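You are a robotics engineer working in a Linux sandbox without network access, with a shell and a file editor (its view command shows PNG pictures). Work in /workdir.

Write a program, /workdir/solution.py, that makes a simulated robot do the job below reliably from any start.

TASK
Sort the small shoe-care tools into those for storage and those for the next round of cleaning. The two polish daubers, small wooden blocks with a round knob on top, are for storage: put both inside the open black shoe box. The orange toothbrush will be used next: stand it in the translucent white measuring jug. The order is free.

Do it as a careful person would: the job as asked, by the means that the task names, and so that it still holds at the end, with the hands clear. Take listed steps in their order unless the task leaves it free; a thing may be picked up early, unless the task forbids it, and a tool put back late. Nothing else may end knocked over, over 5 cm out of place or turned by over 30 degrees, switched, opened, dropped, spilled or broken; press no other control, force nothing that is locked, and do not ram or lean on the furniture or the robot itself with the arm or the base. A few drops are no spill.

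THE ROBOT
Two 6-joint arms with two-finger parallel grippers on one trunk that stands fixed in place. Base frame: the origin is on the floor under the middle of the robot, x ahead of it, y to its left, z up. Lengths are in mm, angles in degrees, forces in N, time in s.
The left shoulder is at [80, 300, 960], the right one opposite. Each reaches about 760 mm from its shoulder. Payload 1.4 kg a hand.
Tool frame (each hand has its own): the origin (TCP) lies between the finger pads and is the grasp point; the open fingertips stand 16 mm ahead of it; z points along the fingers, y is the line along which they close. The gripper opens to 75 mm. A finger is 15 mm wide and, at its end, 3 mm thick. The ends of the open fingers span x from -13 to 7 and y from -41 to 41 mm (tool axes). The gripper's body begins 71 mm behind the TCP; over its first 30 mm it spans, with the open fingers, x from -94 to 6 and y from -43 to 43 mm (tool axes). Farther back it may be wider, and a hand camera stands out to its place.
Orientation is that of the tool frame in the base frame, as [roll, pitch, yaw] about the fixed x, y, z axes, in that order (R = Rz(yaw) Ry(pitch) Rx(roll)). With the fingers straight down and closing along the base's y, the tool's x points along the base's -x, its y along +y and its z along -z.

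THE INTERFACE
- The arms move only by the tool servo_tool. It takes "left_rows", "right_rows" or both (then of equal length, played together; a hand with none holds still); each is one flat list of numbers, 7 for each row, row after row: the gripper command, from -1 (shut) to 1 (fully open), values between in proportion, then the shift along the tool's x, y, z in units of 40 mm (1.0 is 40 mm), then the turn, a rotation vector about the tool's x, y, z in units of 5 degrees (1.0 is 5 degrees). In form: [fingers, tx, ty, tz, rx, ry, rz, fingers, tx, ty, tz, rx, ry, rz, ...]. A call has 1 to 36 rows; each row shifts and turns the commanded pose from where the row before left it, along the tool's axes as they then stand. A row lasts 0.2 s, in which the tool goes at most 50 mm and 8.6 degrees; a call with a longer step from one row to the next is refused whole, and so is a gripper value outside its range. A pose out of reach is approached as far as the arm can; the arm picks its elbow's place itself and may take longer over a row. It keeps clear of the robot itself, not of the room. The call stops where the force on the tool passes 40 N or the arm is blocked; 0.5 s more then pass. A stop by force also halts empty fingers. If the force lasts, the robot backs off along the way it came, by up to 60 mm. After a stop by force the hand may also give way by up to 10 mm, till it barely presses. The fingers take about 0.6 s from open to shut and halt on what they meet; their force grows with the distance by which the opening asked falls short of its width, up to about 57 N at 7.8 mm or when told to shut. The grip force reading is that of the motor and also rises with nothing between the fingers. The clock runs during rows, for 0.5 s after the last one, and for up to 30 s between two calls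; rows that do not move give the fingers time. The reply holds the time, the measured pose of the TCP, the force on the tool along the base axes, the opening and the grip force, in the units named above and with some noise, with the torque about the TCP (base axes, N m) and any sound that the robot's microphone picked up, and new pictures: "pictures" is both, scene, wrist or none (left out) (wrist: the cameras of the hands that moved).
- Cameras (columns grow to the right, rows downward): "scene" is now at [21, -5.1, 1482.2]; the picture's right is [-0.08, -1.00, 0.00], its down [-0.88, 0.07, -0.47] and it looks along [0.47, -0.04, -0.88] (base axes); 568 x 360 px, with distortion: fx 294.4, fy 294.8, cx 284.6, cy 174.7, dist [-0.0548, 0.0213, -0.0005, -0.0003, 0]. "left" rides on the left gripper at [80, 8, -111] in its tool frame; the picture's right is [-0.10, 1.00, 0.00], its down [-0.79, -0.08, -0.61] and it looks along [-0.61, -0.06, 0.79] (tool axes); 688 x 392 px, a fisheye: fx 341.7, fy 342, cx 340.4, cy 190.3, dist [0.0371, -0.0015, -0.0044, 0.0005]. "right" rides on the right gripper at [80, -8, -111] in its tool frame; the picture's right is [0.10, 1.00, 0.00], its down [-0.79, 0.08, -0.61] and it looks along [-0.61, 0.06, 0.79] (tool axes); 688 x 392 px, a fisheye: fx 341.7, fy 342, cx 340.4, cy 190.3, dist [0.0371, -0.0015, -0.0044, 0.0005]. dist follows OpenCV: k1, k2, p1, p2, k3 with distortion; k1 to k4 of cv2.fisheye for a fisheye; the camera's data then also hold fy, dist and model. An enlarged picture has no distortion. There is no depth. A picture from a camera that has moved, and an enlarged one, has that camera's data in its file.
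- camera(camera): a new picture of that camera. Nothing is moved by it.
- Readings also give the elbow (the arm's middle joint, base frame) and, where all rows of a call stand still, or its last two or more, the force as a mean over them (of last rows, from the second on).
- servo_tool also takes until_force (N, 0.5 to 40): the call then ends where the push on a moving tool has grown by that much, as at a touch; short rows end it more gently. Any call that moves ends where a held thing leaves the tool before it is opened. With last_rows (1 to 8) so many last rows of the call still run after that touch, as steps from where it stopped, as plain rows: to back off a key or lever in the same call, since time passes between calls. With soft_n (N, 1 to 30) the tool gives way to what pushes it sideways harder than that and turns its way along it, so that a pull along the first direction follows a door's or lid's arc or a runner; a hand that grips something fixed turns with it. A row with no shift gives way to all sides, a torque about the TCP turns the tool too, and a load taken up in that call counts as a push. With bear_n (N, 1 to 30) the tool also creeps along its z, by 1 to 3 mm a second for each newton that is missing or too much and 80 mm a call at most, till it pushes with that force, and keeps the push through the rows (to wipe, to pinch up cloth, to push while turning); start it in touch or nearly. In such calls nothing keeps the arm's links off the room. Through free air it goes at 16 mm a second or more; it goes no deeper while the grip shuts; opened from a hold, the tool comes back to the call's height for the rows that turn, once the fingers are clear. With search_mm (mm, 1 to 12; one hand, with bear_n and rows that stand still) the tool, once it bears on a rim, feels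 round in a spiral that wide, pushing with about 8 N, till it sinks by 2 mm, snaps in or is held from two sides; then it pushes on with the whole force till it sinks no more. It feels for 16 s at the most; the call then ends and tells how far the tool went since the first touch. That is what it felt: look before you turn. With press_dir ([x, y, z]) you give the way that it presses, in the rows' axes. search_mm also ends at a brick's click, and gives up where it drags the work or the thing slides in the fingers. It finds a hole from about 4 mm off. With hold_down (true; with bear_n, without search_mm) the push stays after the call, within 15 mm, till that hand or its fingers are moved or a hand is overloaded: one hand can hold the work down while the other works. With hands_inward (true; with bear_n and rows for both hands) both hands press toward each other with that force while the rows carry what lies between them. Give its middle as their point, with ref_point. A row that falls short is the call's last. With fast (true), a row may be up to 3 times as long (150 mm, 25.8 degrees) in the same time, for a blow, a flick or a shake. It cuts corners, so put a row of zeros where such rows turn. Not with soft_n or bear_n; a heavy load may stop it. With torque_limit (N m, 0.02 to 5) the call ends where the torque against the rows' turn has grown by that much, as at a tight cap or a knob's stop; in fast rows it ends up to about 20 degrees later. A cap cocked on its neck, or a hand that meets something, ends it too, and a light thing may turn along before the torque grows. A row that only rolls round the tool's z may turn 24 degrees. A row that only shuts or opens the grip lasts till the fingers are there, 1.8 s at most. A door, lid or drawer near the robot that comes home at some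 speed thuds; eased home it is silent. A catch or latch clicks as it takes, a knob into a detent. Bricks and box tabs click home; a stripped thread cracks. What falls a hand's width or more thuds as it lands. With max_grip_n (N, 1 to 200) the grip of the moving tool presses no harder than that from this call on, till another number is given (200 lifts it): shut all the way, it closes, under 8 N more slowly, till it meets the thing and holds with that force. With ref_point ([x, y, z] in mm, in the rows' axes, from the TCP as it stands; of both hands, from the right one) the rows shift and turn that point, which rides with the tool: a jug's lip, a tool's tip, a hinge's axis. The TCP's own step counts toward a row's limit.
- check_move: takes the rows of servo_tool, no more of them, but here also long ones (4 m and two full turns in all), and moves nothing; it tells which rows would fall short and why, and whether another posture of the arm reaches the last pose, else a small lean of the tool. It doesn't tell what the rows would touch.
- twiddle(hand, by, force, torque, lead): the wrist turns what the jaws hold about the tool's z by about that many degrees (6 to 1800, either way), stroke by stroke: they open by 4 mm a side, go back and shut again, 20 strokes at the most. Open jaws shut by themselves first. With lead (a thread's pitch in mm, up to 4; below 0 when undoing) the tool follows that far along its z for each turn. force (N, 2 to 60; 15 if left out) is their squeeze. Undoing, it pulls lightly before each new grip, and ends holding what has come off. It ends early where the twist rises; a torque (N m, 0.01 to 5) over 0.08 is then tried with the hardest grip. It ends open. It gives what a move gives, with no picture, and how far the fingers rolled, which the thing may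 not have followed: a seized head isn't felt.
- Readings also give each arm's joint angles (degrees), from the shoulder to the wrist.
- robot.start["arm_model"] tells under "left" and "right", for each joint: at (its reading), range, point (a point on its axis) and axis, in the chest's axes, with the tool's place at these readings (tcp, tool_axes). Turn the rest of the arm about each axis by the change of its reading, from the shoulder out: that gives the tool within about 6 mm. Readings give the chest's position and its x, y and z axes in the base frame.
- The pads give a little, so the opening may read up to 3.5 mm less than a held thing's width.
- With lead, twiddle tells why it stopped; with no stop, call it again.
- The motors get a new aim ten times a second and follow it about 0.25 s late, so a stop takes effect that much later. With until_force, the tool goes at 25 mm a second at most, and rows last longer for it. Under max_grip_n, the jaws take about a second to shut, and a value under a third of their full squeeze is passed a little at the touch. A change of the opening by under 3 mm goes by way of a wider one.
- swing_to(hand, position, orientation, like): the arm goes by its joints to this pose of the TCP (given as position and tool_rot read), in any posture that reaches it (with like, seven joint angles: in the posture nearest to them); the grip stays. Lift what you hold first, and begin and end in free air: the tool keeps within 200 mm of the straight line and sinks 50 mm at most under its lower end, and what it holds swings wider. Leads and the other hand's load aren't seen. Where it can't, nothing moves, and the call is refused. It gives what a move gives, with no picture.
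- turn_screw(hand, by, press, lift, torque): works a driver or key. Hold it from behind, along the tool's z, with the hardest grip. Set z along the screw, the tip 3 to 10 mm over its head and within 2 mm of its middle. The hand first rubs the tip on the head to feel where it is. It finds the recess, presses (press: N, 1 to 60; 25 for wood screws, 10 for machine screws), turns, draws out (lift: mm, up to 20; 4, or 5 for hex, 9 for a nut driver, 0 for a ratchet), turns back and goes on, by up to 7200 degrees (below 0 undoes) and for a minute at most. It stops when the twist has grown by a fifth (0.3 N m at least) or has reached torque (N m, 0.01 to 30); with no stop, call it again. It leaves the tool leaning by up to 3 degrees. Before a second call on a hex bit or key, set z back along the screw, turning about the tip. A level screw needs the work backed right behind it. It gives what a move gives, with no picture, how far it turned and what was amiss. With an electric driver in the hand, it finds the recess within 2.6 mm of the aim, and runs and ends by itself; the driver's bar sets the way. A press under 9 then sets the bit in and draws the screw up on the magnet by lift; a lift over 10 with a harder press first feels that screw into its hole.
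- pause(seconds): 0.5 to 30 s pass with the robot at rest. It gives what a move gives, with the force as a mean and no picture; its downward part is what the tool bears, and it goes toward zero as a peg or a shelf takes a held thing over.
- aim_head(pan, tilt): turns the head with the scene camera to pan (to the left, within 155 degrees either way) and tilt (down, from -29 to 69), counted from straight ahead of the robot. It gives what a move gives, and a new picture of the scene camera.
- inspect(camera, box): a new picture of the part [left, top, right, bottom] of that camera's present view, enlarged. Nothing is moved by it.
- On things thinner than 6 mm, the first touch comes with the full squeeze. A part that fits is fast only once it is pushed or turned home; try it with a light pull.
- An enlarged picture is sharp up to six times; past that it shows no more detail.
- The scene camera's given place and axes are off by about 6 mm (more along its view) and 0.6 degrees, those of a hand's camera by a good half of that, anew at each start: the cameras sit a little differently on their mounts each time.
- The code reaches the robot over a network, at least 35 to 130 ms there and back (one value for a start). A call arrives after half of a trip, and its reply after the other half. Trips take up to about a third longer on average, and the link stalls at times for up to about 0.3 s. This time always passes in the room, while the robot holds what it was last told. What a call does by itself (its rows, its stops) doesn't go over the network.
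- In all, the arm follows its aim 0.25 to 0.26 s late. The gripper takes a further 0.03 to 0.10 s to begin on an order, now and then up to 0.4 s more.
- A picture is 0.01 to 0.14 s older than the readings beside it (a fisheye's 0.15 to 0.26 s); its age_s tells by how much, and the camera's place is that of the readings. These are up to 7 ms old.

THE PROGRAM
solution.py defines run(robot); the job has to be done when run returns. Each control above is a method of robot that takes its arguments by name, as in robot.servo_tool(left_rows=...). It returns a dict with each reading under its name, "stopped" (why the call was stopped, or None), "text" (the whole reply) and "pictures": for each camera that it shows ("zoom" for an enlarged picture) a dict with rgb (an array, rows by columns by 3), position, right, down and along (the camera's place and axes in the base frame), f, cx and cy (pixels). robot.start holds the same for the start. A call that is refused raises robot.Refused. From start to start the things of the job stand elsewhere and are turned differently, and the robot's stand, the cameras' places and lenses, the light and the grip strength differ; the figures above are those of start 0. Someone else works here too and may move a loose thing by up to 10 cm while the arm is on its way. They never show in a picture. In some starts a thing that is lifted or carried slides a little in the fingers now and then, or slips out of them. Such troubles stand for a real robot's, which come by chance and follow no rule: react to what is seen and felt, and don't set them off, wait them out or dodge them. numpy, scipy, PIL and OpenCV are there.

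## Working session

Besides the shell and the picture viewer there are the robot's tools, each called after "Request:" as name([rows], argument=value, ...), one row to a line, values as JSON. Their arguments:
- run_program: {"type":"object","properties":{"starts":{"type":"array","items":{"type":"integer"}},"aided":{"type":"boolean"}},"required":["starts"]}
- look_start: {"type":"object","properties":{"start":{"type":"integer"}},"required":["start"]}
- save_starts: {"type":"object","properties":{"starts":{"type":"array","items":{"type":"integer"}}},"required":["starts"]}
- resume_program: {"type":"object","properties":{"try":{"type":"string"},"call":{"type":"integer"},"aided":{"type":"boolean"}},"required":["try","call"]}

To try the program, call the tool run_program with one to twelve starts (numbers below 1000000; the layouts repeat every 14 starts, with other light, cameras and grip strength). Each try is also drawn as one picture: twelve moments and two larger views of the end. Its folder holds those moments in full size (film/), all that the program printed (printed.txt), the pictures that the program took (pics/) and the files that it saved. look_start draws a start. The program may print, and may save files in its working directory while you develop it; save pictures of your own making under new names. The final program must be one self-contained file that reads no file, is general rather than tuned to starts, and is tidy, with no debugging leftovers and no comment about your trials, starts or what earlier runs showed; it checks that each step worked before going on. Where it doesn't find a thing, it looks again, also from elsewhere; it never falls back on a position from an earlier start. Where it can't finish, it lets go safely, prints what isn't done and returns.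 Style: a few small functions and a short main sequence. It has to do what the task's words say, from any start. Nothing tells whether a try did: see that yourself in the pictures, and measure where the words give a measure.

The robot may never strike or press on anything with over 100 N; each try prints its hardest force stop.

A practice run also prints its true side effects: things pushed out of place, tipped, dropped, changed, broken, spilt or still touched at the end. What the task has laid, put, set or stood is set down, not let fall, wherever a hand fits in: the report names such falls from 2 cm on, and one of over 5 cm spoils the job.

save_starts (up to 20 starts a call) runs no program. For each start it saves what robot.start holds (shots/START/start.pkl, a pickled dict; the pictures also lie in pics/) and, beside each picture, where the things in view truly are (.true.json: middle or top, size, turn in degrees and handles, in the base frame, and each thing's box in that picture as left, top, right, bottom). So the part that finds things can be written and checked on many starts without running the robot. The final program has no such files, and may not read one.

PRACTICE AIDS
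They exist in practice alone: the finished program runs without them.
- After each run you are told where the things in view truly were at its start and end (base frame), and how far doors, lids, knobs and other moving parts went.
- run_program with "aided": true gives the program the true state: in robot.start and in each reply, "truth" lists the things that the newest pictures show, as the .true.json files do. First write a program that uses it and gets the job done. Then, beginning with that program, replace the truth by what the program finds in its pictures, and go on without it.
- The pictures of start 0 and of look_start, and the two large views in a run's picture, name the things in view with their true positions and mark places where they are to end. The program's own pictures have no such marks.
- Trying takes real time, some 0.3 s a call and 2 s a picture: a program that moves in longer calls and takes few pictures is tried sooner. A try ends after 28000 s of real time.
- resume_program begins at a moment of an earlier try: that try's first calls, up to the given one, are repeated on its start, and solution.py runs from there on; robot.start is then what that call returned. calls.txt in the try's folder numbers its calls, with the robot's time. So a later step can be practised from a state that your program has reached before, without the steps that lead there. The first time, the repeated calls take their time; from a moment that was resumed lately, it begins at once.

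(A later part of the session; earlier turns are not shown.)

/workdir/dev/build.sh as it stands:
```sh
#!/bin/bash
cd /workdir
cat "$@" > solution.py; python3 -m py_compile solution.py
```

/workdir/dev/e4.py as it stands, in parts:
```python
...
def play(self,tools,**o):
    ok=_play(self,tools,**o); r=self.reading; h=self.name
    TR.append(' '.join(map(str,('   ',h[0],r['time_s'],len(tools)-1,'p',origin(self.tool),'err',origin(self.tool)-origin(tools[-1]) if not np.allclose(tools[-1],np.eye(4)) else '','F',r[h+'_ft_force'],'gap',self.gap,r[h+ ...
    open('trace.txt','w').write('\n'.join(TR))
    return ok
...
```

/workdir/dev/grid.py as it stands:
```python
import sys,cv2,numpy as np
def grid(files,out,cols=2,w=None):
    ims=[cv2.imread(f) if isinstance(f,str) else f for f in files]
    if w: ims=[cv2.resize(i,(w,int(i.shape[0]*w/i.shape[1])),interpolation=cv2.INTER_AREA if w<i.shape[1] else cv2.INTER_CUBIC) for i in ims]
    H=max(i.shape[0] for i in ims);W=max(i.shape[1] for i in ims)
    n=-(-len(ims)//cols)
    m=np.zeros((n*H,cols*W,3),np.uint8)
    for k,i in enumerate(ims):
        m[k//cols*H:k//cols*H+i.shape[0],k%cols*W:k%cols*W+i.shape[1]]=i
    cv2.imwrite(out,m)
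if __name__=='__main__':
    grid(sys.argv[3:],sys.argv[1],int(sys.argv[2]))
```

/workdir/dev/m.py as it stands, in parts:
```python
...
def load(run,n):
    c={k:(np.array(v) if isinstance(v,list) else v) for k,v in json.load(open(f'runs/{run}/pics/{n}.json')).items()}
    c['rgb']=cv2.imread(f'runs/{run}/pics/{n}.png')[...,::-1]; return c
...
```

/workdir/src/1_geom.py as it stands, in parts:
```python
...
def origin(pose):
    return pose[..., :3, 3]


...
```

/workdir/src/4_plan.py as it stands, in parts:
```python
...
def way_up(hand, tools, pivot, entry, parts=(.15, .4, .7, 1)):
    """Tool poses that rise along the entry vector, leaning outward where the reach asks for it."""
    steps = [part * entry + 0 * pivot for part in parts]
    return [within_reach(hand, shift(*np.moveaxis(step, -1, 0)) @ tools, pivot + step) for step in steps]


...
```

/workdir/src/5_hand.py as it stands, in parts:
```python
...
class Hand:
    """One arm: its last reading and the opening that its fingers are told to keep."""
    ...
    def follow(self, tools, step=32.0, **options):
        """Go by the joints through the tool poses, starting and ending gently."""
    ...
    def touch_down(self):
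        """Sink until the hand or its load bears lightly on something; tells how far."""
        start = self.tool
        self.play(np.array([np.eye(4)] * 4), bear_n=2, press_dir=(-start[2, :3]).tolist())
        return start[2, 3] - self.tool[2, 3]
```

Request:
run_program(starts=[0,5], aided=true)

```text
start 0: the program ran to its end; ended at 173 s after 125 calls; force stops 0; side effects: none; picture: runs/005_start0/film.png
truly, at the start (base frame, mm): black polish dauber middle [464.0, -1.0, 790.0], turned -83.0 degrees; shoe box middle [584.0, 243.0, 808.0], turned -79.0 degrees; brown polish dauber middle [686.0, 21.0, 790.0], turned 33.0 degrees; toothbrush middle [518.0, -98.0, 758.0], turned 29.0 degrees; measuring jug middle [553.0, -283.0, 822.0], turned 172.0 degrees; box lid middle [560.0, 620.0, 768.0], turned -90.0 degrees; front box flap middle [730.0, 485.0, 954.0], turned to 0.1 degrees (shut -245.0, open 0.0); wooden shoe brush middle [765.0, -335.0, 767.0], turned -32.0 degrees; scrubber handle middle [761.0, -171.0, 803.0], turned to 14.9 degrees (shut 0.0, open 80.0); white scrubber middle [828.0, -205.0, 778.0], turned -27.0 degrees
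truly, at the end (base frame, mm): black polish dauber middle [589.0, 239.0, 794.0], turned 13.0 degrees; shoe box middle [584.0, 243.0, 808.0], turned -79.0 degrees; brown polish dauber middle [617.0, 147.0, 794.0], turned -34.0 degrees; toothbrush middle [574.0, -285.0, 834.0], turned 11.0 degrees; measuring jug middle [553.0, -283.0, 822.0], turned 173.0 degrees; front box flap middle [730.0, 485.0, 954.0], turned to 0.1 degrees (shut -245.0, open 0.0)
truly, parts that move: front box flap turns from -245 (shut) to 0 (open) degrees: 0.1 at the start, 0.1 to 0.1 on the way, 0.1 at the end; scrubber handle turns from 0 (shut) to 80 (open) degrees: 14.9 at the start, 14.9 to 14.9 on the way, 14.9 at the end; right box flap turns from -255 (shut) to 0 (open) degrees: 0.1 at the start, 0.1 to 0.1 on the way, 0.1 at the end
LOST
done 5

start 5: the program ran to its end; ended at 230 s after 157 calls; force stops 0; side effects: none; picture: runs/005_start5/film.png
truly, at the start (base frame, mm): black polish dauber middle [534.0, 20.0, 790.0], turned -6.0 degrees; shoe box middle [592.0, 226.0, 808.0], turned -6.0 degrees; brown polish dauber middle [695.0, 71.0, 790.0], turned 52.0 degrees; toothbrush middle [516.0, -33.0, 758.0], turned 6.0 degrees; measuring jug middle [566.0, -191.0, 822.0], turned 65.0 degrees; wooden shoe brush middle [765.0, -285.0, 767.0], turned -32.0 degrees; front box flap middle [730.0, 535.0, 954.0], turned to 0.1 degrees (shut -245.0, open 0.0); scrubber handle middle [761.0, -121.0, 803.0], turned to 14.9 degrees (shut 0.0, open 80.0); box lid middle [560.0, 670.0, 768.0], turned -90.0 degrees
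truly, at the end (base frame, mm): black polish dauber middle [516.0, 229.0, 794.0], turned -5.0 degrees; shoe box middle [592.0, 226.0, 808.0], turned -6.0 degrees; brown polish dauber middle [695.0, 71.0, 790.0], turned 52.0 degrees; toothbrush middle [516.0, -33.0, 758.0], turned 6.0 degrees; measuring jug middle [566.0, -191.0, 822.0], turned 65.0 degrees; front box flap middle [730.0, 535.0, 954.0], turned to 0.1 degrees (shut -245.0, open 0.0)
truly, parts that move: front box flap turns from -245 (shut) to 0 (open) degrees: 0.1 at the start, 0.1 to 0.1 on the way, 0.1 at the end; scrubber handle turns from 0 (shut) to 80 (open) degrees: 14.9 at the start, 14.9 to 14.9 on the way, 14.9 at the end; right box flap turns from -255 (shut) to 0 (open) degrees: 0.1 at the start, 0.1 to 0.1 on the way, 0.1 at the end
LOST
LOST
LOST
LOST
LOST
LOST
LOST
LOST
```

```bash
cd /workdir && cut -c1-330 runs/005_start0/trace.txt | head -120; echo ======; cut -c1-300 runs/005_start5/trace.txt | sed -n 20,60p
```

```text
    l 3.0 12 p [ 370.1  379.5 1119.1] err [ 0.1 -0.5 -0.9] F [2.9, 0.2, 3.4] gap 75.0 0.1   
    r 6.0 12 p [ 370.2 -379.6 1118.8] err [ 0.2  0.4 -1.2] F [0.2, 0.1, -0.8] gap 75.0 0.0   
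dauber Q 27 home left p[463.   5. 810.] tilt 15 az -83 yz 0 sp 41 ->  p[578. 242. 813.] tilt 15 az 11 yz 0 sp 24
    l 15.1 17 p [463.3  21.5 979.2] err [1.8 2.2 7.2] F [-11.2, 9.1, -5.3] gap 50.1 0.0   
    l 17.1 7 p [463.3  17.4 867.7] err [ 1.8 -1.9  4.4] F [3.7, -2.2, 2.2] gap 50.1 0.0   
    l 18.1 2 p [461.1  18.3 862.6] err [-0.9 -0.5 -1.8] F [0.6, -0.9, 1.2] gap 50.1 0.1   
    l 20.2 7 p [464.    6.7 811.8] err [ 0.8  1.6 -0.3] F [-8.4, 7.1, 0.6] gap 50.1 0.2   
    l 21.5 1 p [463.7   6.8 811.1] err  F [0.9, 0.7, 1.9] gap 23.5 57.3   
    l 22.5 2 p [463.7   6.7 811.1] err  F [0.3, -0.1, 2.2] gap 23.5 57.2   
    l 24.9 9 p [457.5   8.7 938.1] err [ -0.7  -0.1 -16.3] F [4.6, -2.7, 0.7] gap 23.5 57.1   
    l 28.8 16 p [565.6 238.8 958.7] err [-3.1 -4.1  2.2] F [13.6, -0.4, 3.8] gap 23.5 56.9   
    l 29.8 2 p [566.1 242.5 957.2] err [-1.8  0.7  0.2] F [-5.2, -0.6, -1.8] gap 23.5 57.0   
  CHANGED at above black polish dauber [464.0, -1.0, 790.0] -> [578.0, 242.0, 942.0] 10 -83.0 11.0
  in hand above [578.0, 242.0, 942.0] off [ 2.8 -1.2  3.8] tilt 10 gap 23.5
    l 32.6 10 p [580.3 244.3 837. ] err [2.4 2.5 9.9] F [-7.4, 0.8, -0.6] gap 23.5 57.3   
    l 33.6 2 p [580.7 242.6 832.4] err [2.2 0.2 2.8] F [5.8, -0.5, 0.7] gap 23.5 57.0   
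    l 34.6 2 p [578.8 242.5 827.9] err [ 0.2  0.5 -0.6] F [-8.3, 1.8, 0.3] gap 23.5 56.9   
    l 35.8 3 p [580.7 242.2 822.7] err  F [4.2, -0.7, 1.3] gap 23.5 56.9   time_s: 35.8
left_position: [580.7, 242.2, 822.7]
left_tool_rot: [179.9, 15.1, -169.0]
left_ft_force: [4.2, -0.7, 1.3]
left_mean force: [-3.6, 0.27, 0.94]
left_ft_torque: [-0.02, 0.07, 0.02]
left_finger_gap: 23.5
left_grasp_force: 56.9
left_joint angles: [6.4, 62.1, 0.0, 45.5, 58.0, 94.5, 16.8]
left_elbow: [312.0, 272.0, 1083.0]
right_position: [369.8, -379.7, 1118.4]
right_tool_rot: [-180.0, 44.6
sank 5.199999999999932 below nominal -9.5661073185546
  CHANGED at down black polish dauber [578.0, 242.0, 942.0] -> [590.0, 245.0, 804.0] 3 11.0 11.0
  in hand down [590.0, 245.0, 804.0] off [3.2 1.6 1.4] tilt 3 gap 23.5
    l 36.9 1 p [579.8 242.4 820. ] err  F [0.4, 0.4, 1.7] gap 50.4 0.0   
    l 37.9 2 p [579.7 242.4 819.9] err  F [1.1, 0.0, 1.2] gap 50.4 0.1   
    l 39.7 6 p [563.8 240.6 853.8] err [ -0.2   1.5 -12.5] F [10.4, -1.0, 0.1] gap 50.4 0.1   
    l 43.1 14 p [ 365.3  379.3 1122.9] err [-4.7 -0.7  2.9] F [3.1, -0.5, 2.5] gap 50.4 0.0   
  CHANGED at overview black polish dauber [590.0, 245.0, 804.0] -> [589.0, 239.0, 794.0] 0 11.0 13.0
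dauber Q 14 home left p[687.  21. 808.] tilt 60 az 9 yz 0 sp 8 ->  p[623. 148. 811.] tilt 60 az -58 yz 0 sp 88
    l 48.8 18 p [639.1  14.9 953. ] err [-1.   1.2  8.7] F [-9.4, 8.0, -2.2] gap 50.4 0.1   
    l 49.8 2 p [641.4  12.9 951. ] err [ 1.5 -1.1  4.5] F [-5.2, 4.3, -0.1] gap 50.4 0.1   
    l 51.9 7 p [640.4  13.2 836.9] err [ 0.3 -0.5  1.3] F [-3.5, 2.0, 2.6] gap 50.4 0.2   
    l 54.0 7 p [684.8  19.9 806.2] err [-2.4 -1.3 -3.9] F [-7.6, 3.7, 1.9] gap 50.4 0.1   
    l 55.0 2 p [685.7  21.2 804.3] err [-0.9  0.3 -4.8] F [0.8, -1.2, 0.6] gap 50.4 0.0   
    l 56.0 2 p [685.9  21.6 804.3] err [-0.9  0.4 -4.3] F [-0.2, -0.2, -0.6] gap 50.4 0.0   
    l 57.0 2 p [686.7  21.6 807.3] err [-0.2  0.3 -1.3] F [10.4, -7.2, -1.7] gap 50.4 0.0   
    l 58.1 1 p [686.9  21.5 808.7] err  F [2.4, -1.4, -0.3] gap 23.5 56.4   
    l 59.1 2 p [686.9  21.6 808.7] err  F [1.5, -1.9, -0.8] gap 23.5 57.0   
    l 61.5 9 p [678.9  27.  938.6] err [  0.    2.1 -13.9] F [-0.9, 0.3, -2.0] gap 23.5 57.3   
    l 64.7 13 p [622.4 146.6 958.4] err [-0.9 -1.   2.3] F [8.3, -0.4, -0.2] gap 23.5 57.0   
  CHANGED at above brown polish dauber [686.0, 21.0, 790.0] -> [617.0, 147.0, 945.0] 3 33.0 -33.0
  in hand above [617.0, 147.0, 945.0] off [-4.8 -0.5  4.7] tilt 3 gap 23.5
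    l 67.5 10 p [628.4 146.1 841.7] err [ 5.1 -1.5 16.6] F [0.8, 0.0, 2.0] gap 23.5 57.5   
    l 68.7 3 p [621.9 146.8 825.8] err [-2.7 -0.5 -3.4] F [-6.6, -0.4, 0.8] gap 23.5 56.8   
    l 69.8 3 p [621.4 147.  818.3] err  F [-4.6, 0.8, 2.2] gap 23.5 57.0   time_s: 69.8
left_position: [621.4, 147.0, 818.3]
left_tool_rot: [-179.2, 59.4, 122.5]
left_ft_force: [-4.6, 0.8, 2.2]
left_mean force: [-4.48, 0.13, 2.54]
left_ft_torque: [0.03, 0.1, 0.01]
left_finger_gap: 23.5
left_grasp_force: 57.0
left_joint angles: [5.7, 52.8, 0.0, 81.2, 0.4, 46.7, -33.3]
left_elbow: [289.0, 277.1, 1120.1]
right_position: [369.7, -379.7, 1118.3]
right_tool_rot: [-180.0, 44.6,
sank 7.5 below nominal -7.228203230275426
  CHANGED at down brown polish dauber [617.0, 147.0, 945.0] -> [617.0, 149.0, 807.0] 2 -33.0 -34.0
  in hand down [617.0, 149.0, 807.0] off [-3.6  0.9  6.8] tilt 2 gap 23.5
    l 71.0 1 p [624.6 146.8 820.9] err  F [-0.4, -0.1, 1.4] gap 49.6 0.0   
    l 72.0 2 p [624.6 146.8 820.9] err  F [-0.4, -0.1, 0.7] gap 49.6 0.0   
    l 73.8 6 p [597.7 188.1 826.2] err [ -0.4   0.1 -12.4] F [5.9, -0.2, -2.9] gap 49.6 0.0   
    l 77.8 17 p [ 372.9  382.4 1126.5] err [2.9 2.4 6.5] F [-0.6, 0.7, -0.4] gap 49.6 0.1   
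  CHANGED at overview brown polish dauber [617.0, 149.0, 807.0] -> [617.0, 147.0, 794.0] 0 -34.0 -34.0
toothbrush Q 20 DETOUR right p[555. -78. 767.] tilt 20 az 29 yz 0 sp 32 ->  p[490. -66. 767.] tilt 20 az 130 yz 0 sp 35
    r 85.5 14 p [538.3 -89.4 932.8] err [ 0.1 -2.6  4.9] F [-4.3, -2.1, -1.1] gap 36.1 0.1   
    r 87.5 7 p [541.7 -86.1 825.5] err [3.5 0.7 6.4] F [6.0, 2.7, 2.5] gap 36.1 0.0   
    r 88.5 2 p [537.1 -87.1 815.8] err [-2.  -0.5 -4.9] F [2.8, 1.7, 1.1] gap 36.1 0.0   
    r 90.5 6 p [551.8 -78.3 779.3] err [-2.9 -0.6 -0.2] F [-9.7, -4.3, 1.2] gap 36.1 0.1   
    r 91.6 3 p [555.  -77.1 774.5] err  F [-2.1, -1.5, 1.1] gap 36.1 0.2   time_s: 91.6
left_position: [372.6, 383.0, 1126.2]
left_tool_rot: [-179.9, 45.4, -166.5]
left_ft_force: [2.6, 0.1, 1.1]
left_mean force: [1.21, 0.15, 1.61]
left_ft_torque: [0.03, -0.04, -0.02]
left_finger_gap: 49.6
left_grasp_force: 0.0
left_joint angles: [-15.4, -14.0, 0.0, 91.9, 56.7, 88.5, -1.3]
left_elbow: [18.1, 288.0, 1215.9]
right_position: [555.0, -77.1, 774.5]
right_tool_rot: [179.9, 19.9
sank 4.7999999999999545 below nominal -7.042766412926767
    r 92.7 1 p [555.9 -77.  774.4] err  F [0.1, -0.5, 1.3] gap 0.0 43.5   
    r 93.7 2 p [555.8 -77.  774.3] err  F [0.2, 0.4, 1.0] gap 0.0 43.3   
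  in hand lost [518.0, -98.0, 758.0] off [-1.1 -0.7 -6.8] tilt 0 gap 0.0
LOST
    r 98.3 19 p [ 374.5 -377.3 1116.1] err [ 4.5  2.7 -3.9] F [1.9, -0.8, 1.2] gap 36.1 0.0   
toothbrush Q 20 DETOUR right p[555. -78. 767.] tilt 20 az 29 yz 0 sp 32 ->  p[490. -66. 767.] tilt 20 az 130 yz 0 sp 35
    r 106.0 14 p [536.3 -88.2 934.2] err [-1.9 -1.4  6.3] F [-14.1, -5.6, -4.6] gap 36.1 0.1   
    r 108.0 7 p [540.  -85.1 822.6] err [1.8 1.7 3.5] F [1.5, 0.0, 2.1] gap 36.1 0.1   
    r 109.0 2 p [538.2 -86.7 819. ] err [-0.5 -0.3 -1. ] F [-0.2, 0.8, 1.9] gap 36.1 0.0   
    r 111.0 6 p [551.7 -79.2 776.5] err [-3.  -1.5 -3. ] F [-7.1, -3.5, 1.3] gap 36.1 0.0   
    r 112.0 2 p [555.4 -77.7 778.5] err [ 1.5  0.4 -0.2] F [-7.7, -2.6, 0.8] gap 36.1 0.1   
    r 113.2 3 p [556.1 -77.3 774.1] err  F [-1.6, -0.6, 1.4] gap 36.1 0.0   time_s: 113.2
left_position: [372.2, 383.0, 1125.8]
left_tool_rot: [-179.9, 45.3, -166.4]
left_ft_force: [0.5, 0.1, 0.9]
left_mean force: [1.0, 0.74, 0.94]
left_ft_torque: [0.02, -0.06, -0.04]
left_finger_gap: 49.6
left_grasp_force: 0.0
left_joint angles: [-15.5, -14.0, 0.0, 92.0, 56.7, 88.5, -1.3]
left_elbow: [18.1, 288.0, 1215.9]
right_position: [556.1, -77.3, 774.1]
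right_tool_rot: [179.9, 20.0
sank 4.399999999999977 below nominal -6.64276641292679
    r 114.2 1 p [556.2 -77.1 770.4] err  F [-0.2, -0.9, 1.9] gap 5.9 57.1   
    r 115.2 2 p [556.2 -77.1 770.4] err  F [-0.2, -0.8, 0.9] gap 5.6 57.2   
    r 117.6 9 p [551.6 -80.4 910.1] err [ -0.7  -1.7 -16.5] F [-0.5, -0.9, -1.7] gap 5.6 57.2   
    r 121.8 18 p [489.6 -67.5 926.2] err [ 1.4 -0.4 16.7] F [-1.4, -1.3, -0.3] gap 5.6 57.2   
    r 123.0 3 p [487.7 -66.8 912.1] err [-0.9  0.4 -1.6] F [-3.7, -1.6, -1.5] gap 5.6 57.2   
======
left_mean force: [-1.1, -0.3, 2.36]
left_ft_torque: [0.01, 0.07, 0.03]
left_finger_gap: 23.1
left_grasp_force: 60.2
left_joint angles: [8.8, 36.3, 0.0, 94.3, 25.6, 93.5, 8.0]
left_elbow: [234.0, 273.0, 1172.9]
right_position: [370.0, -379.5, 1118.6]
right_tool_rot: [-179.6, 44.4, 
sank 4.699999999999932 below nominal -9.335165890462008
  CHANGED at down black polish dauber [517.0, 232.0, 940.0] -> [518.0, 232.0, 803.0] 4 -6.0 -6.0
  in hand down [518.0, 232.0, 803.0] off [-0.6 -1.9  0.7] tilt 4 gap 23.1
    l 32.7 1 p [513.4 233.8 821.3] err  F [0.5, 0.0, 2.5] gap 50.0 0.1   
    l 33.7 2 p [513.4 233.8 821.2] err  F [-0.1, -0.7, 2.3] gap 50.0 0.2   
    l 35.2 5 p [491.4 235.4 853.4] err [ 1.2  1.6 -9.1] F [4.1, -0.2, -0.4] gap 50.0 0.1   
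    l 38.4 13 p [ 370.   380.1 1124.6] err [0.  0.1 4.6] F [4.3, -1.1, 4.9] gap 50.0 0.0   
  CHANGED at overview black polish dauber [518.0, 232.0, 803.0] -> [516.0, 229.0, 794.0] 0 -6.0 -5.0
toothbrush Q 11 DETOUR right p[555. -29. 766.] tilt 36 az 6 yz 0 sp 68 ->  p[484.  59. 766.] tilt 36 az 110 yz 0 sp 10
    r 47.7 16 p [523.5 -33.5 926.1] err [ 0.2 -1.3  6.6] F [-0.2, -0.7, 2.0] gap 36.0 0.1   
    r 49.7 7 p [527.2 -29.3 816.3] err [3.9 2.9 5.5] F [-0.1, 0.4, 2.6] gap 36.0 0.1   
    r 50.6 2 p [524.3 -31.4 810.1] err [-0.   0.1 -2.1] F [-1.4, -0.6, 1.9] gap 36.0 0.1   
    r 52.6 6 p [552.1 -30.8 775.8] err [-3.4 -2.  -2.5] F [-5.9, -3.3, 1.5] gap 36.0 0.2   
    r 53.5 2 p [555.5 -29.5 777.9] err [ 0.9 -0.2  0.2] F [3.2, 1.7, 0.0] gap 36.0 0.1   
    r 54.7 3 p [557.  -28.  773.2] err  F [-1.3, -0.1, 1.7] gap 36.0 0.1   time_s: 54.7
left_position: [369.7, 380.3, 1124.2]
left_tool_rot: [-179.9, 44.9, -165.8]
left_ft_force: [1.4, -0.3, 0.8]
left_mean force: [1.83, -0.17, 2.06]
left_ft_torque: [0.01, -0.01, 0.04]
left_finger_gap: 50.0
left_grasp_force: 0.0
left_joint angles: [-14.7, -14.4, 0.0, 92.4, 57.1, 89.5, -0.4]
left_elbow: [16.0, 288.2, 1216.2]
right_position: [557.0, -28.0, 773.2]
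right_tool_rot: [-179.8, 36
sank 4.699999999999932 below nominal -6.918847050625573
    r 55.8 1 p [557.5 -27.8 772.9] err  F [-0.2, 1.4, 1.4] gap 0.0 46.1   
    r 56.7 2 p [557.5 -27.9 772.8] err  F [0.9, 0.2, 1.8] gap 0.0 46.3   
  in hand lost [516.0, -33.0, 758.0] off [-2.1 -1.  -6.1] tilt 0 gap 0.0
LOST
    r 61.5 20 p [ 377.2 -381.5 1117.3] err [ 7.2 -1.5 -2.7] F [3.3, -0.1, 4.0] gap 36.0 0.0   
toothbrush Q 11 DETOUR right p[555. -29. 766.] tilt 36 az 6 yz 0 sp 68 ->  p[484.  59. 766.] tilt 36 az 110 yz 0 sp 10
```

```bash
cd /workdir && sed -i "s/self.play(np.array(\[np.eye(4)\] \* 4), bear_n=2,/self.play(np.array([np.eye(4)] * 16), bear_n=3,/" src/5_hand.py && sed -i "s/r\['text'\]\[:400\] if 'bear_n' in o else ''/[l for l in r['text'].split('\\\\n') if l.startswith(h+'_mean') or not l.startswith(('left','right','time','chest','head'))] if 'bear_n' in o else ''/" dev/e4.py && dev/build.sh src/1_geom.py src/2_things.py src/4_plan.py src/5_hand.py dev/stub.py dev/e4.py; grep -n "bear_n" solution.py | cut -c1-200
```

```text
568:        self.play(np.array([np.eye(4)] * 16), bear_n=3, press_dir=(-start[2, :3]).tolist())
602:    TR.append(' '.join(map(str,('   ',h[0],r['time_s'],len(tools)-1,'p',origin(self.tool),'err',origin(self.tool)-origin(tools[-1]) if not np.allclose(tools[-1],np.eye(4)) else '','F',r[h+'_ft_for
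```

Request:
run_program(starts=[5,7], aided=true)

```text
start 5: the program ran to its end; ended at 212 s after 133 calls; force stops 0; side effects: none; picture: runs/006_start5/film.png
truly, at the start (base frame, mm): black polish dauber middle [534.0, 20.0, 790.0], turned -6.0 degrees; shoe box middle [592.0, 226.0, 808.0], turned -6.0 degrees; brown polish dauber middle [695.0, 71.0, 790.0], turned 52.0 degrees; toothbrush middle [516.0, -33.0, 758.0], turned 6.0 degrees; measuring jug middle [566.0, -191.0, 822.0], turned 65.0 degrees; wooden shoe brush middle [765.0, -285.0, 767.0], turned -32.0 degrees; front box flap middle [730.0, 535.0, 954.0], turned to 0.1 degrees (shut -245.0, open 0.0); scrubber handle middle [761.0, -121.0, 803.0], turned to 14.9 degrees (shut 0.0, open 80.0); box lid middle [560.0, 670.0, 768.0], turned -90.0 degrees
truly, at the end (base frame, mm): black polish dauber middle [509.0, 234.0, 794.0], turned -5.0 degrees; shoe box middle [585.0, 229.0, 808.0], turned -6.0 degrees; brown polish dauber middle [697.0, 211.0, 794.0], turned 9.0 degrees; toothbrush middle [573.0, -199.0, 839.0], turned 22.0 degrees; measuring jug middle [566.0, -191.0, 822.0], turned 66.0 degrees; front box flap middle [730.0, 535.0, 954.0], turned to 0.1 degrees (shut -245.0, open 0.0)
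truly, parts that move: front box flap turns from -245 (shut) to 0 (open) degrees: 0.1 at the start, 0.1 to 0.1 on the way, 0.1 at the end; scrubber handle turns from 0 (shut) to 80 (open) degrees: 14.9 at the start, 14.9 to 14.9 on the way, 14.9 at the end; right box flap turns from -255 (shut) to 0 (open) degrees: 0.1 at the start, 0.1 to 0.1 on the way, 0.1 at the end
done 5

start 7: the program ran to its end; ended at 277 s after 197 calls; force stops 0; side effects: none; picture: runs/006_start7/film.png
truly, at the start (base frame, mm): black polish dauber middle [624.0, -47.0, 790.0], turned -54.0 degrees; shoe box middle [610.0, 240.0, 808.0], turned -90.0 degrees; brown polish dauber middle [683.0, 44.0, 790.0], turned 102.0 degrees; toothbrush middle [526.0, -87.0, 758.0], turned -73.0 degrees; measuring jug middle [581.0, -378.0, 822.0], turned -21.0 degrees; box lid middle [610.0, 620.0, 768.0], turned -90.0 degrees; front box flap middle [780.0, 485.0, 954.0], turned to 0.1 degrees (shut -245.0, open 0.0); wooden shoe brush middle [815.0, -335.0, 767.0], turned -32.0 degrees; scrubber handle middle [811.0, -171.0, 803.0], turned to 14.9 degrees (shut 0.0, open 80.0)
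truly, at the end (base frame, mm): black polish dauber middle [623.0, 138.0, 794.0], turned -106.0 degrees; shoe box middle [610.0, 240.0, 808.0], turned -90.0 degrees; toothbrush middle [572.0, -380.0, 836.0], turned -6.0 degrees; measuring jug middle [581.0, -378.0, 822.0], turned -21.0 degrees
truly, parts that move: front box flap turns from -245 (shut) to 0 (open) degrees: 0.1 at the start, 0.1 to 0.1 on the way, 0.1 at the end; scrubber handle turns from 0 (shut) to 80 (open) degrees: 14.9 at the start, 14.9 to 14.9 on the way, 14.9 at the end; right box flap turns from -255 (shut) to 0 (open) degrees: 0.1 at the start, 0.1 to 0.1 on the way, 0.1 at the end
LOST
LOST
LOST
```

```bash
cd /workdir && for s in 5 7; do echo == $s; grep -vE "^    [lr] " runs/006_start$s/trace.txt | grep -v "CHANGED at \(above\|down\)" | cut -c1-170; grep -E "_mean|stopped|sound" runs/006_start$s/trace.txt | cut -c1-260; done
```

```text
== 5
dauber Q 26 home left p[529.  20. 809.] tilt 24 az -0 yz 0 sp 31 ->  p[513. 234. 812.] tilt 24 az -0 yz 0 sp 125
  in hand above [515.0, 233.0, 939.0] off [-3.4 -1.5 -0.4] tilt 3 gap 23.1
sank 14.299999999999955 below nominal -0.33516589046200806
  in hand down [517.0, 233.0, 795.0] off [-2.7 -0.8  1.6] tilt 3 gap 23.1
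toothbrush Q 11 DETOUR right p[555. -29. 766.] tilt 36 az 6 yz 0 sp 68 ->  p[484.  59. 766.] tilt 36 az 110 yz 0 sp 10
sank 15.199999999999932 below nominal 3.5811529493744274
  in hand above [492.0, 19.0, 912.0] off [-4.1 -1.2  1.7] tilt 4 gap 6.5
sank 13.199999999999932 below nominal -1.3188470506255499
  in hand down [496.0, 24.0, 760.0] off [-2.9 -4.1  1.4] tilt 4 gap 6.5
  CHANGED at overview toothbrush [496.0, 24.0, 760.0] -> [494.0, 20.0, 758.0] 11 109.0 111.0
toothbrush Q 14 DETOUR right p[496.  10. 768.] tilt 8 az 21 yz -8 sp 18 ->  p[524.  15. 768.] tilt 8 az 60 yz -8 sp 14
sank 11.100000000000023 below nominal -2.3875873813258295
  in hand above [516.0, 22.0, 904.0] off [0.6 0.3 1.5] tilt 9 gap 11.4
sank 16.799999999999955 below nominal -0.08758738132587496
  in hand down [521.0, 23.0, 760.0] off [ 1.4 -0.5  2. ] tilt 12 gap 11.4
toothbrush Q 16 home right p[479.  44. 768.] tilt 18 az -5 yz -8 sp 42 ->  p[ 563. -201.  895.] tilt 55 az 11 yz -3 sp 158
sank 6.2000000000000455 below nominal -3.2328391312711346
  in hand above [581.0, -196.0, 1021.0] off [0.  1.4 3.7] tilt 74 gap 8.2
sank 22.299999999999955 below nominal 5.435218269646157
  in hand down [561.0, -202.0, 847.0] off [-1.4  0.1  5.5] tilt 76 gap 8.2
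  CHANGED at overview toothbrush [561.0, -202.0, 847.0] -> [573.0, -199.0, 839.0] 60 24.0 22.0
dauber Q 9 home left p[697.  72. 808.] tilt 63 az 22 yz 0 sp 7 ->  p[693. 215. 811.] tilt 63 az -21 yz 0 sp 87
  in hand above [693.0, 209.0, 933.0] off [ 3.4 -5.5 -5.1] tilt 5 gap 23.3
sank 11.0 below nominal -3.8519951919441837
  in hand down [704.0, 210.0, 795.0] off [ 4.1 -4.3 -1.8] tilt 3 gap 23.3
  CHANGED at overview black polish dauber [516.0, 232.0, 794.0] -> [509.0, 234.0, 794.0] 0 -5.0 -5.0
  CHANGED at overview shoe box [592.0, 226.0, 808.0] -> [585.0, 229.0, 808.0] 0 -6.0 -6.0
  CHANGED at overview brown polish dauber [704.0, 210.0, 795.0] -> [697.0, 211.0, 794.0] 0 9.0 9.0
    l 34.1 15 p [514.8 233.8 812.6] err  F [-0.2, -0.1, 4.7] gap 23.1 59.9   ['left_mean force: [-0.73, -0.02, 4.3]']
    r 61.8 15 p [558.3 -28.  762.7] err  F [-3.7, -1.8, 5.9] gap 36.0 0.4   ['right_mean force: [-4.3, -1.97, 4.68]']
    r 79.0 15 p [484.8  65.1 767.6] err  F [-1.5, -1.5, 4.6] gap 6.5 60.1   ['right_mean force: [-1.21, -1.3, 3.34]']
    r 106.3 15 p [497.   11.6 770.3] err  F [-3.3, -2.1, 6.1] gap 36.5 1.0   ['right_mean force: [-2.33, -1.28, 4.47]']
    r 121.2 15 p [527.4  17.3 768. ] err  F [-1.0, 0.2, 3.1] gap 11.4 60.0   ['right_mean force: [-0.64, -0.19, 3.48]']
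    r 151.3 15 p [478.9  44.7 770.8] err  F [-4.9, -4.0, 6.3] gap 36.5 0.9   ['right_mean force: [-4.14, -3.97, 4.68]']
    r 168.8 15 p [ 566.9 -199.2  889.7] err  F [-0.7, -0.4, 4.1] gap 8.2 60.4   ['right_mean force: [-0.8, 0.19, 3.99]']
    l 203.4 15 p [700.6 213.7 815. ] err  F [-2.9, 0.7, 5.4] gap 23.3 60.1   ['left_mean force: [-3.34, 0.03, 4.68]']
== 7
dauber Q 17 home left p[623. -46. 808.] tilt 45 az -30 yz 0 sp 12 ->  p[610. 141. 811.] tilt 45 az -81 yz 0 sp 11
  in hand above [605.0, 136.0, 939.0] off [-0.1 -4.6 -2.7] tilt 17 gap 24.1
sank 7.100000000000023 below nominal -7.999494936611654
  in hand down [616.0, 138.0, 797.0] off [ 0.1 -1.1 -4. ] tilt 10 gap 24.1
  CHANGED at overview black polish dauber [616.0, 138.0, 797.0] -> [623.0, 138.0, 794.0] 0 -107.0 -106.0
toothbrush Q 20 home right p[ 539. -133.  767.] tilt 21 az 86 yz 8 sp 48 ->  p[ 572. -372.  896.] tilt 51 az 34 yz 3 sp 112
  CHANGED at hover toothbrush [526.0, -87.0, 758.0] -> [526.0, -155.0, 758.0] 11 -73.0 -71.0
MOVED [495.1 -65.2 750. ]
toothbrush Q 25 DETOUR right p[ 523. -147.  768.] tilt 12 az 109 yz 0 sp 37 ->  p[548. -74. 768.] tilt 12 az 90 yz 0 sp 27
sank 14.699999999999932 below nominal 0.6033284066041915
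  in hand above [543.0, -83.0, 894.0] off [-3.2 -0.1 -6.2] tilt 10 gap 11.5
sank 15.199999999999932 below nominal -2.3966715933958085
  in hand down [546.0, -80.0, 759.0] off [-3.3 -1.7 -1.3] tilt 5 gap 11.5
toothbrush Q 22 home right p[ 548. -128.  767.] tilt 20 az 94 yz 0 sp 37 ->  p[ 572. -374.  896.] tilt 51 az -21 yz 0 sp 153
sank 10.0 below nominal -1.1427664129269033
  in hand above [583.0, -382.0, 1003.0] off [ -6.5  -0.9 -13.7] tilt 68 gap 8.8
sank 5.899999999999977 below nominal -9.435675124361296
  in hand down [560.0, -378.0, 844.0] off [ -6.9  -4.4 -12.5] tilt 69 gap 8.8
  CHANGED at overview toothbrush [560.0, -378.0, 844.0] -> [572.0, -380.0, 836.0] 56 -8.0 -6.0
dauber Q 2 DETOUR right p[684.  46. 808.] tilt 66 az 54 yz 0 sp 7 ->  p[609.  22. 808.] tilt 66 az 72 yz 0 sp 53
  in hand above [615.0, 27.0, 935.0] off [ 8.7  6.  -3. ] tilt 2 gap 23.4
sank 14.899999999999977 below nominal 1.0512164804043778
  in hand down [621.0, 26.0, 790.0] off [9.3 3.3 1.1] tilt 1 gap 23.4
dauber Q 23 DETOUR right p[620.  26. 808.] tilt 48 az 52 yz 0 sp 24 ->  p[547. -20. 808.] tilt 48 az -12 yz 0 sp 81
  in hand above [559.0, -29.0, 935.0] off [  9.3 -11.1  -3.2] tilt 4 gap 23.1
sank 12.400000000000091 below nominal -1.759942241972226
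  in hand down [563.0, -28.0, 791.0] off [  9.5 -12.4  -0.8] tilt 4 gap 23.1
  CHANGED at overview brown polish dauber [563.0, -28.0, 791.0] -> [129.0, -154.0, 63.0] 90 57.0 -91.0
dauber Q 27 home left p[ 129. -149.  810.] tilt 21 az -91 yz 0 sp 116 ->  p[585. 214. 813.] tilt 21 az 15 yz 0 sp 36
  in hand lost [623.0, 138.0, 794.0] off [494.6 274.9 -68.8] tilt 0 gap 0.0
LOST
dauber Q 27 home left p[ 129. -149.  810.] tilt 21 az -91 yz 0 sp 116 ->  p[585. 214. 813.] tilt 21 az 15 yz 0 sp 36
  in hand lost [623.0, 138.0, 794.0] off [494.6 273.8 -69.6] tilt 0 gap 0.0
LOST
dauber Q 27 home left p[ 129. -149.  810.] tilt 21 az -91 yz 0 sp 116 ->  p[585. 214. 813.] tilt 21 az 15 yz 0 sp 36
  in hand lost [623.0, 138.0, 794.0] off [493.4 275.4 -68.6] tilt 0 gap 0.0
LOST
    l 37.2 15 p [615.1 140.6 819.1] err  F [-3.2, 0.4, 3.3] gap 24.1 53.5   ['left_mean force: [0.29, 0.41, 2.98]']
    r 79.9 15 p [ 525.9 -146.8  767.2] err  F [-1.5, -0.8, 6.2] gap 36.0 0.1   ['right_mean force: [-1.24, -0.89, 4.33]']
    r 93.1 15 p [549.3 -70.3 770.2] err  F [-2.4, -1.1, 5.2] gap 11.5 54.4   ['right_mean force: [-3.6, -1.66, 3.87]']
    r 119.2 15 p [ 548.4 -129.1  768.6] err  F [-4.5, -2.0, 5.8] gap 36.4 0.0   ['right_mean force: [-3.66, -1.49, 4.65]']
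    r 136.4 15 p [ 572.7 -376.   905.1] err  F [-0.6, 0.4, 4.3] gap 8.8 54.1   ['right_mean force: [-0.77, 0.02, 4.68]']
    r 171.4 15 p [612.1  24.5 807.2] err  F [-6.8, -2.0, 5.3] gap 23.4 53.9   ['right_mean force: [-5.59, -1.86, 4.54]']
    r 205.4 15 p [552.2 -15.7 809.8] err  F [-1.0, -0.7, 4.4] gap 23.1 54.3   ['right_mean force: [-1.91, -1.06, 3.75]']
```

```bash
cd /workdir && grep -n -A28 "dauber Q 23 DETOUR" runs/006_start7/trace.txt | cut -c1-200; python3 - <<'EOF'
import sys,pickle; sys.path.insert(0,'dev')
from grid import grid
L=pickle.load(open('runs/006_start7/log.pkl','rb'))
print([(i,e['label']) for i,e in enumerate(L)])
idx=[i for i,e in enumerate(L) if e['label']=='down'][4]
ims=[L[i][k]['rgb'][...,::-1].copy() for i,k in ((idx-3,'wrist'),(idx-2,'wrist'),(idx-1,'wrist'),(idx,'wrist'),(idx,'zoom'),(idx+1,'zoom'))]
grid(ims,'dev/v.png',3,600)
EOF
```

```text
111:dauber Q 23 DETOUR right p[620.  26. 808.] tilt 48 az 52 yz 0 sp 24 ->  p[547. -20. 808.] tilt 48 az -12 yz 0 sp 81
112-    r 185.8 17 p [595.  -12.4 955.9] err [-0.3 -6.5  2.3] F [-4.9, -2.4, -0.5] gap 50.4 0.1   
113-    r 187.7 7 p [598.9  -3.6 850.8] err [3.6 2.3 6. ] F [4.9, 1.9, 1.6] gap 50.4 0.0   
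114-    r 188.6 2 p [597.4  -5.3 844.7] err [ 1.2  0.  -1.6] F [3.9, 2.1, 1.8] gap 50.4 0.0   
115-    r 190.7 7 p [619.   27.3 811. ] err [-1.4  1.   1. ] F [-13.2, -7.7, 3.2] gap 50.4 0.0   
116-    r 191.7 1 p [619.2  27.9 810.9] err  F [-7.4, -3.6, 1.4] gap 23.1 53.7   
117-    r 192.6 2 p [619.3  28.  810.9] err  F [-8.1, -4.5, 2.2] gap 23.1 54.2   
118-    r 195.1 9 p [612.4  21.6 928.8] err [ -2.8  -1.6 -23.8] F [3.8, 0.4, -0.3] gap 23.1 53.7   
119-    r 198.0 12 p [548.8 -17.9 956.2] err [1.7 1.9 3.2] F [8.9, 6.3, 2.5] gap 23.1 53.4   
120-  CHANGED at above brown polish dauber [621.0, 27.0, 790.0] -> [559.0, -29.0, 935.0] 4 124.0 58.0
121-  in hand above [559.0, -29.0, 935.0] off [  9.3 -11.1  -3.2] tilt 4 gap 23.1
122-    r 200.7 10 p [548.8 -16.1 837. ] err [ 1.7  3.7 15. ] F [-0.8, -0.7, 1.1] gap 23.1 54.3   
123-    r 201.8 3 p [545.4 -21.1 822.2] err [-2.1 -2.2 -3.6] F [-3.2, -2.7, 0.8] gap 23.1 54.3   
124-    r 205.4 15 p [552.2 -15.7 809.8] err  F [-1.0, -0.7, 4.4] gap 23.1 54.3   ['right_mean force: [-1.91, -1.06, 3.75]']
125-sank 12.400000000000091 below nominal -1.759942241972226
126-  CHANGED at down brown polish dauber [559.0, -29.0, 935.0] -> [563.0, -28.0, 791.0] 4 58.0 57.0
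127-  in hand down [563.0, -28.0, 791.0] off [  9.5 -12.4  -0.8] tilt 4 gap 23.1
128-    r 206.4 1 p [553.8 -14.8 809.2] err  F [-0.6, 0.0, 4.3] gap 50.0 0.2   
129-    r 207.4 2 p [553.8 -14.8 809.1] err  F [-0.8, -0.1, 3.2] gap 50.0 0.0   
130-    r 209.1 6 p [503.9 -16.5 822.6] err [ -3.2  -5.2 -22.2] F [4.5, 3.9, -1.4] gap 50.0 0.2   
131-    r 213.7 20 p [ 369.6 -378.6 1126.3] err [-0.4  1.4  6.3] F [3.0, 0.0, 4.2] gap 50.0 0.0  ['heard: thud'] 
132-  CHANGED at overview brown polish dauber [563.0, -28.0, 791.0] -> [129.0, -154.0, 63.0] 90 57.0 -91.0
133-dauber Q 27 home left p[ 129. -149.  810.] tilt 21 az -91 yz 0 sp 116 ->  p[585. 214. 813.] tilt 21 az 15 yz 0 sp 36
134-    l 219.8 22 p [ 136.9 -128.3  971.8] err [7.5 0.7 2.2] F [-0.7, 8.2, -3.8] gap 50.0 0.0   
135-    l 221.5 7 p [ 129.3 -131.3  883.1] err [-0.1 -2.3 22.2] F [0.4, -2.3, 2.8] gap 50.0 0.0  ["left hand out of reach, approached as far as the arm can: row 6 (row 6: the arm would meet the robot'
136-    l 222.3 3 p [ 128.6 -131.7  882.8] err [-0.8 -2.1 16.4] F [0.1, -0.4, 0.4] gap 50.0 0.0  ["left hand out of reach, approached as far as the arm can: row 1 (row 1: the arm would meet the robot'
137-    l 223.0 3 p [ 128.6 -131.7  882.8] err [-0.6 -2.  16.4] F [0.0, -0.5, 1.0] gap 50.0 0.1  ["left hand out of reach, approached as far as the arm can: row 1 (row 1: the arm would meet the robot'
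138-    l 223.8 3 p [ 128.6 -131.6  882.7] err [-0.6 -1.9 16.3] F [0.5, -1.2, 1.4] gap 50.0 0.2  ["left hand out of reach, approached as far as the arm can: row 1 (row 1: the arm would meet the robot'
139-    l 224.6 9 p [ 128.6 -131.6  882.6] err [-0.5 17.1 71.1] F [0.9, -1.0, 2.0] gap 50.0 0.0  ["left hand out of reach, approached as far as the arm can: row 1 (row 1: the arm would meet the robot'
[(0, 'overview'), (1, 'close'), (2, 'close'), (3, 'close'), (4, 'close'), (5, 'close'), (6, 'hover'), (7, 'at'), (8, 'above'), (9, 'down'), (10, 'overview'), (11, 'hover'), (12, 'overview'), (13, 'hover'), (14, 'at'), (15, 'above'), (16, 'down'), (17, 'overview'), (18, 'hover'), (19, 'at'), (20, 'above'), (21, 'down'), (22, 'overview'), (23, 'hover'), (24, 'at'), (25, 'above'), (26, 'down'), (27, 'overview'), (28, 'hover'), (29, 'at'), (30, 'above'), (31, 'down'), (32, 'overview'), (33, 'hover'), (34, 'at'), (35, 'lost'), (36, 'overview'), (37, 'hover'), (38, 'at'), (39, 'lost'), (40, 'overview'), (41, 'hover'), (42, 'at'), (43, 'lost')]
```

View /workdir/dev/v.png

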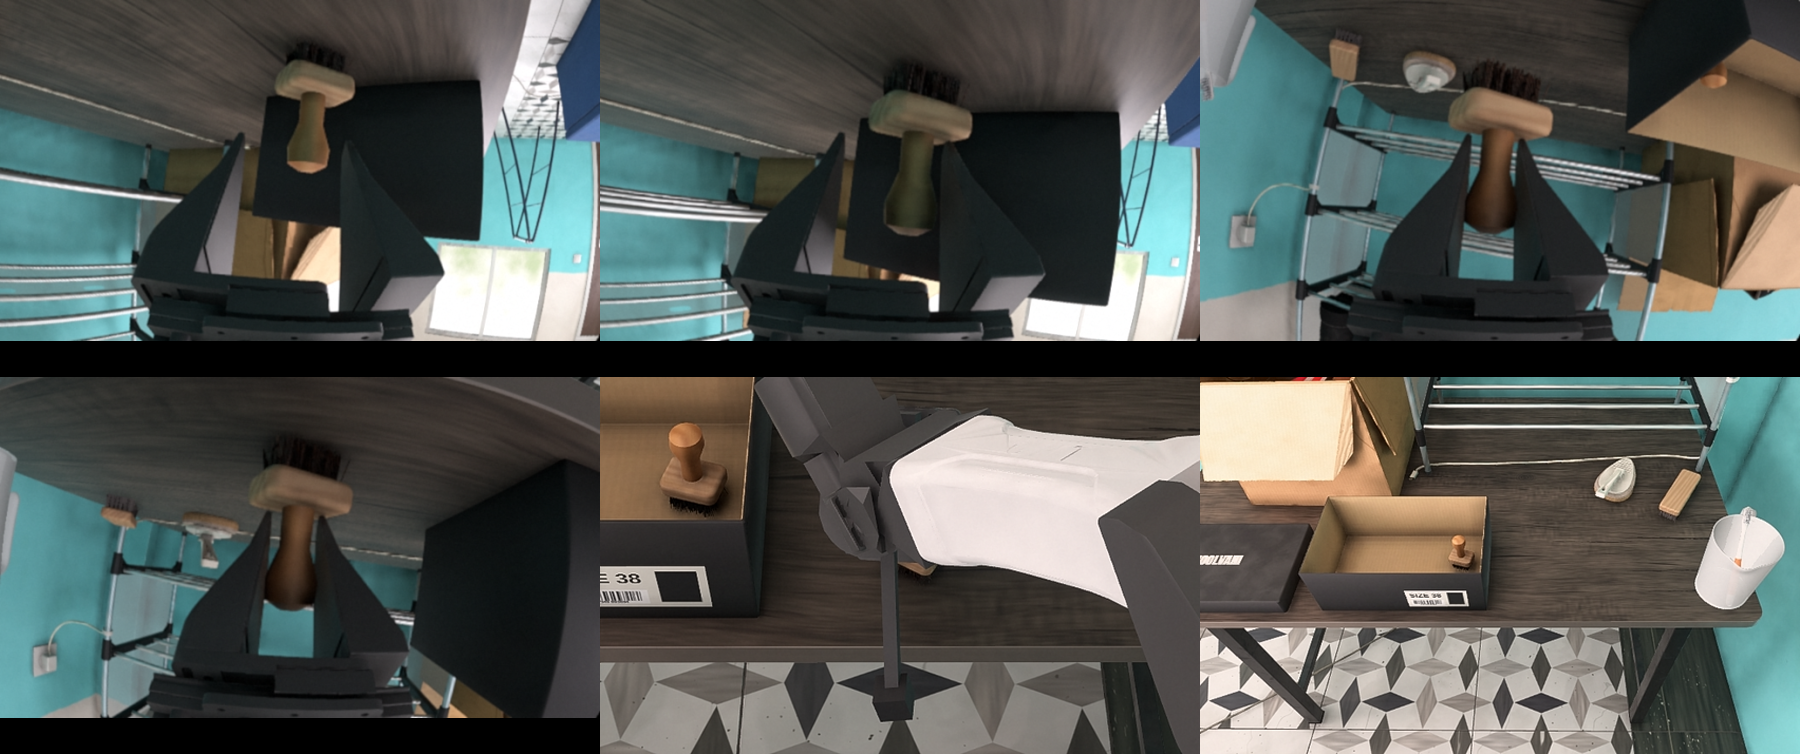

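```bash
cd /workdir && grep -n -E " 20[5-9]\.| 21[0-3]\." runs/006_start7/calls.txt | cut -c1-400; ls runs/006_start7/film
```

```text
137:137 205.4 s servo_tool
138:138 205.4 s camera
139:139 205.5 s inspect
140:140 206.4 s servo_tool
141:141 207.4 s servo_tool
142:142 209.1 s servo_tool
143:143 213.7 s servo_tool
144:144 213.7 s inspect
00_0s.png
01_14s.png
02_33s.png
03_53s.png
04_76s.png
05_94s.png
06_121s.png
07_149s.png
08_175s.png
09_209s.png
10_247s.png
11_277s.png
```

```bash
cd /workdir && cat > dev/r1.py <<'EOF'
def run(robot):
    h=Hand(robot,'right'); h.opening=50
    def rep():
        r=robot.camera(camera='right')
        print(origin(h.tool),[(t['centre'],t.get('tilt')) for t in r['truth'] if 'brown' in t['name']])
    rep()
    up=way_up('right',h.tool,origin(h.tool),130*Z,(.2,.5,1))
    for t in up:
        h.follow([t]); rep()
EOF
dev/build.sh src/1_geom.py src/2_things.py src/4_plan.py src/5_hand.py dev/stub.py dev/r1.py
```

```text
(no output)
```

Request:
resume_program(try="006_start7", call=142, aided=true)

```text
start 7: the program ran to its end; ended at 213 s after 7 calls; force stops 0; side effects: none; picture: runs/007_start7/film.png
truly, at the start (base frame, mm): black polish dauber middle [624.0, -47.0, 790.0], turned -54.0 degrees; shoe box middle [610.0, 240.0, 808.0], turned -90.0 degrees; brown polish dauber middle [683.0, 44.0, 790.0], turned 102.0 degrees; toothbrush middle [526.0, -87.0, 758.0], turned -73.0 degrees; measuring jug middle [581.0, -378.0, 822.0], turned -21.0 degrees; box lid middle [610.0, 620.0, 768.0], turned -90.0 degrees; front box flap middle [780.0, 485.0, 954.0], turned to 0.1 degrees (shut -245.0, open 0.0); wooden shoe brush middle [815.0, -335.0, 767.0], turned -32.0 degrees; scrubber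 handle middle [811.0, -171.0, 803.0], turned to 14.9 degrees (shut 0.0, open 80.0)
truly, at the end (base frame, mm): black polish dauber middle [623.0, 138.0, 794.0], turned -106.0 degrees; shoe box middle [610.0, 240.0, 808.0], turned -90.0 degrees; toothbrush middle [572.0, -380.0, 836.0], turned -6.0 degrees; measuring jug middle [581.0, -378.0, 822.0], turned -21.0 degrees; scrubber handle middle [811.0, -171.0, 803.0], turned to 14.9 degrees (shut 0.0, open 80.0); white scrubber middle [878.0, -205.0, 778.0], turned -27.0 degrees; scrubber pad middle [871.0, -201.0, 759.0]
truly, parts that move: front box flap turns from -245 (shut) to 0 (open) degrees: 0.1 at the start, 0.1 to 0.1 on the way, 0.1 at the end; scrubber handle turns from 0 (shut) to 80 (open) degrees: 14.9 at the start, 14.9 to 14.9 on the way, 14.9 at the end; right box flap turns from -255 (shut) to 0 (open) degrees: 0.1 at the start, 0.1 to 0.1 on the way, 0.1 at the end
[503.8 -16.4 822.4] [([481.0, -18.0, 745.0], 169)]
[499.7 -19.6 841.5] [([136.0, -160.0, 63.0], 90)]
[503.5 -15.6 887.7] [([136.0, -160.0, 63.0], 90)]
[503.8 -16.7 953.9] [([136.0, -160.0, 63.0], 90)]
```

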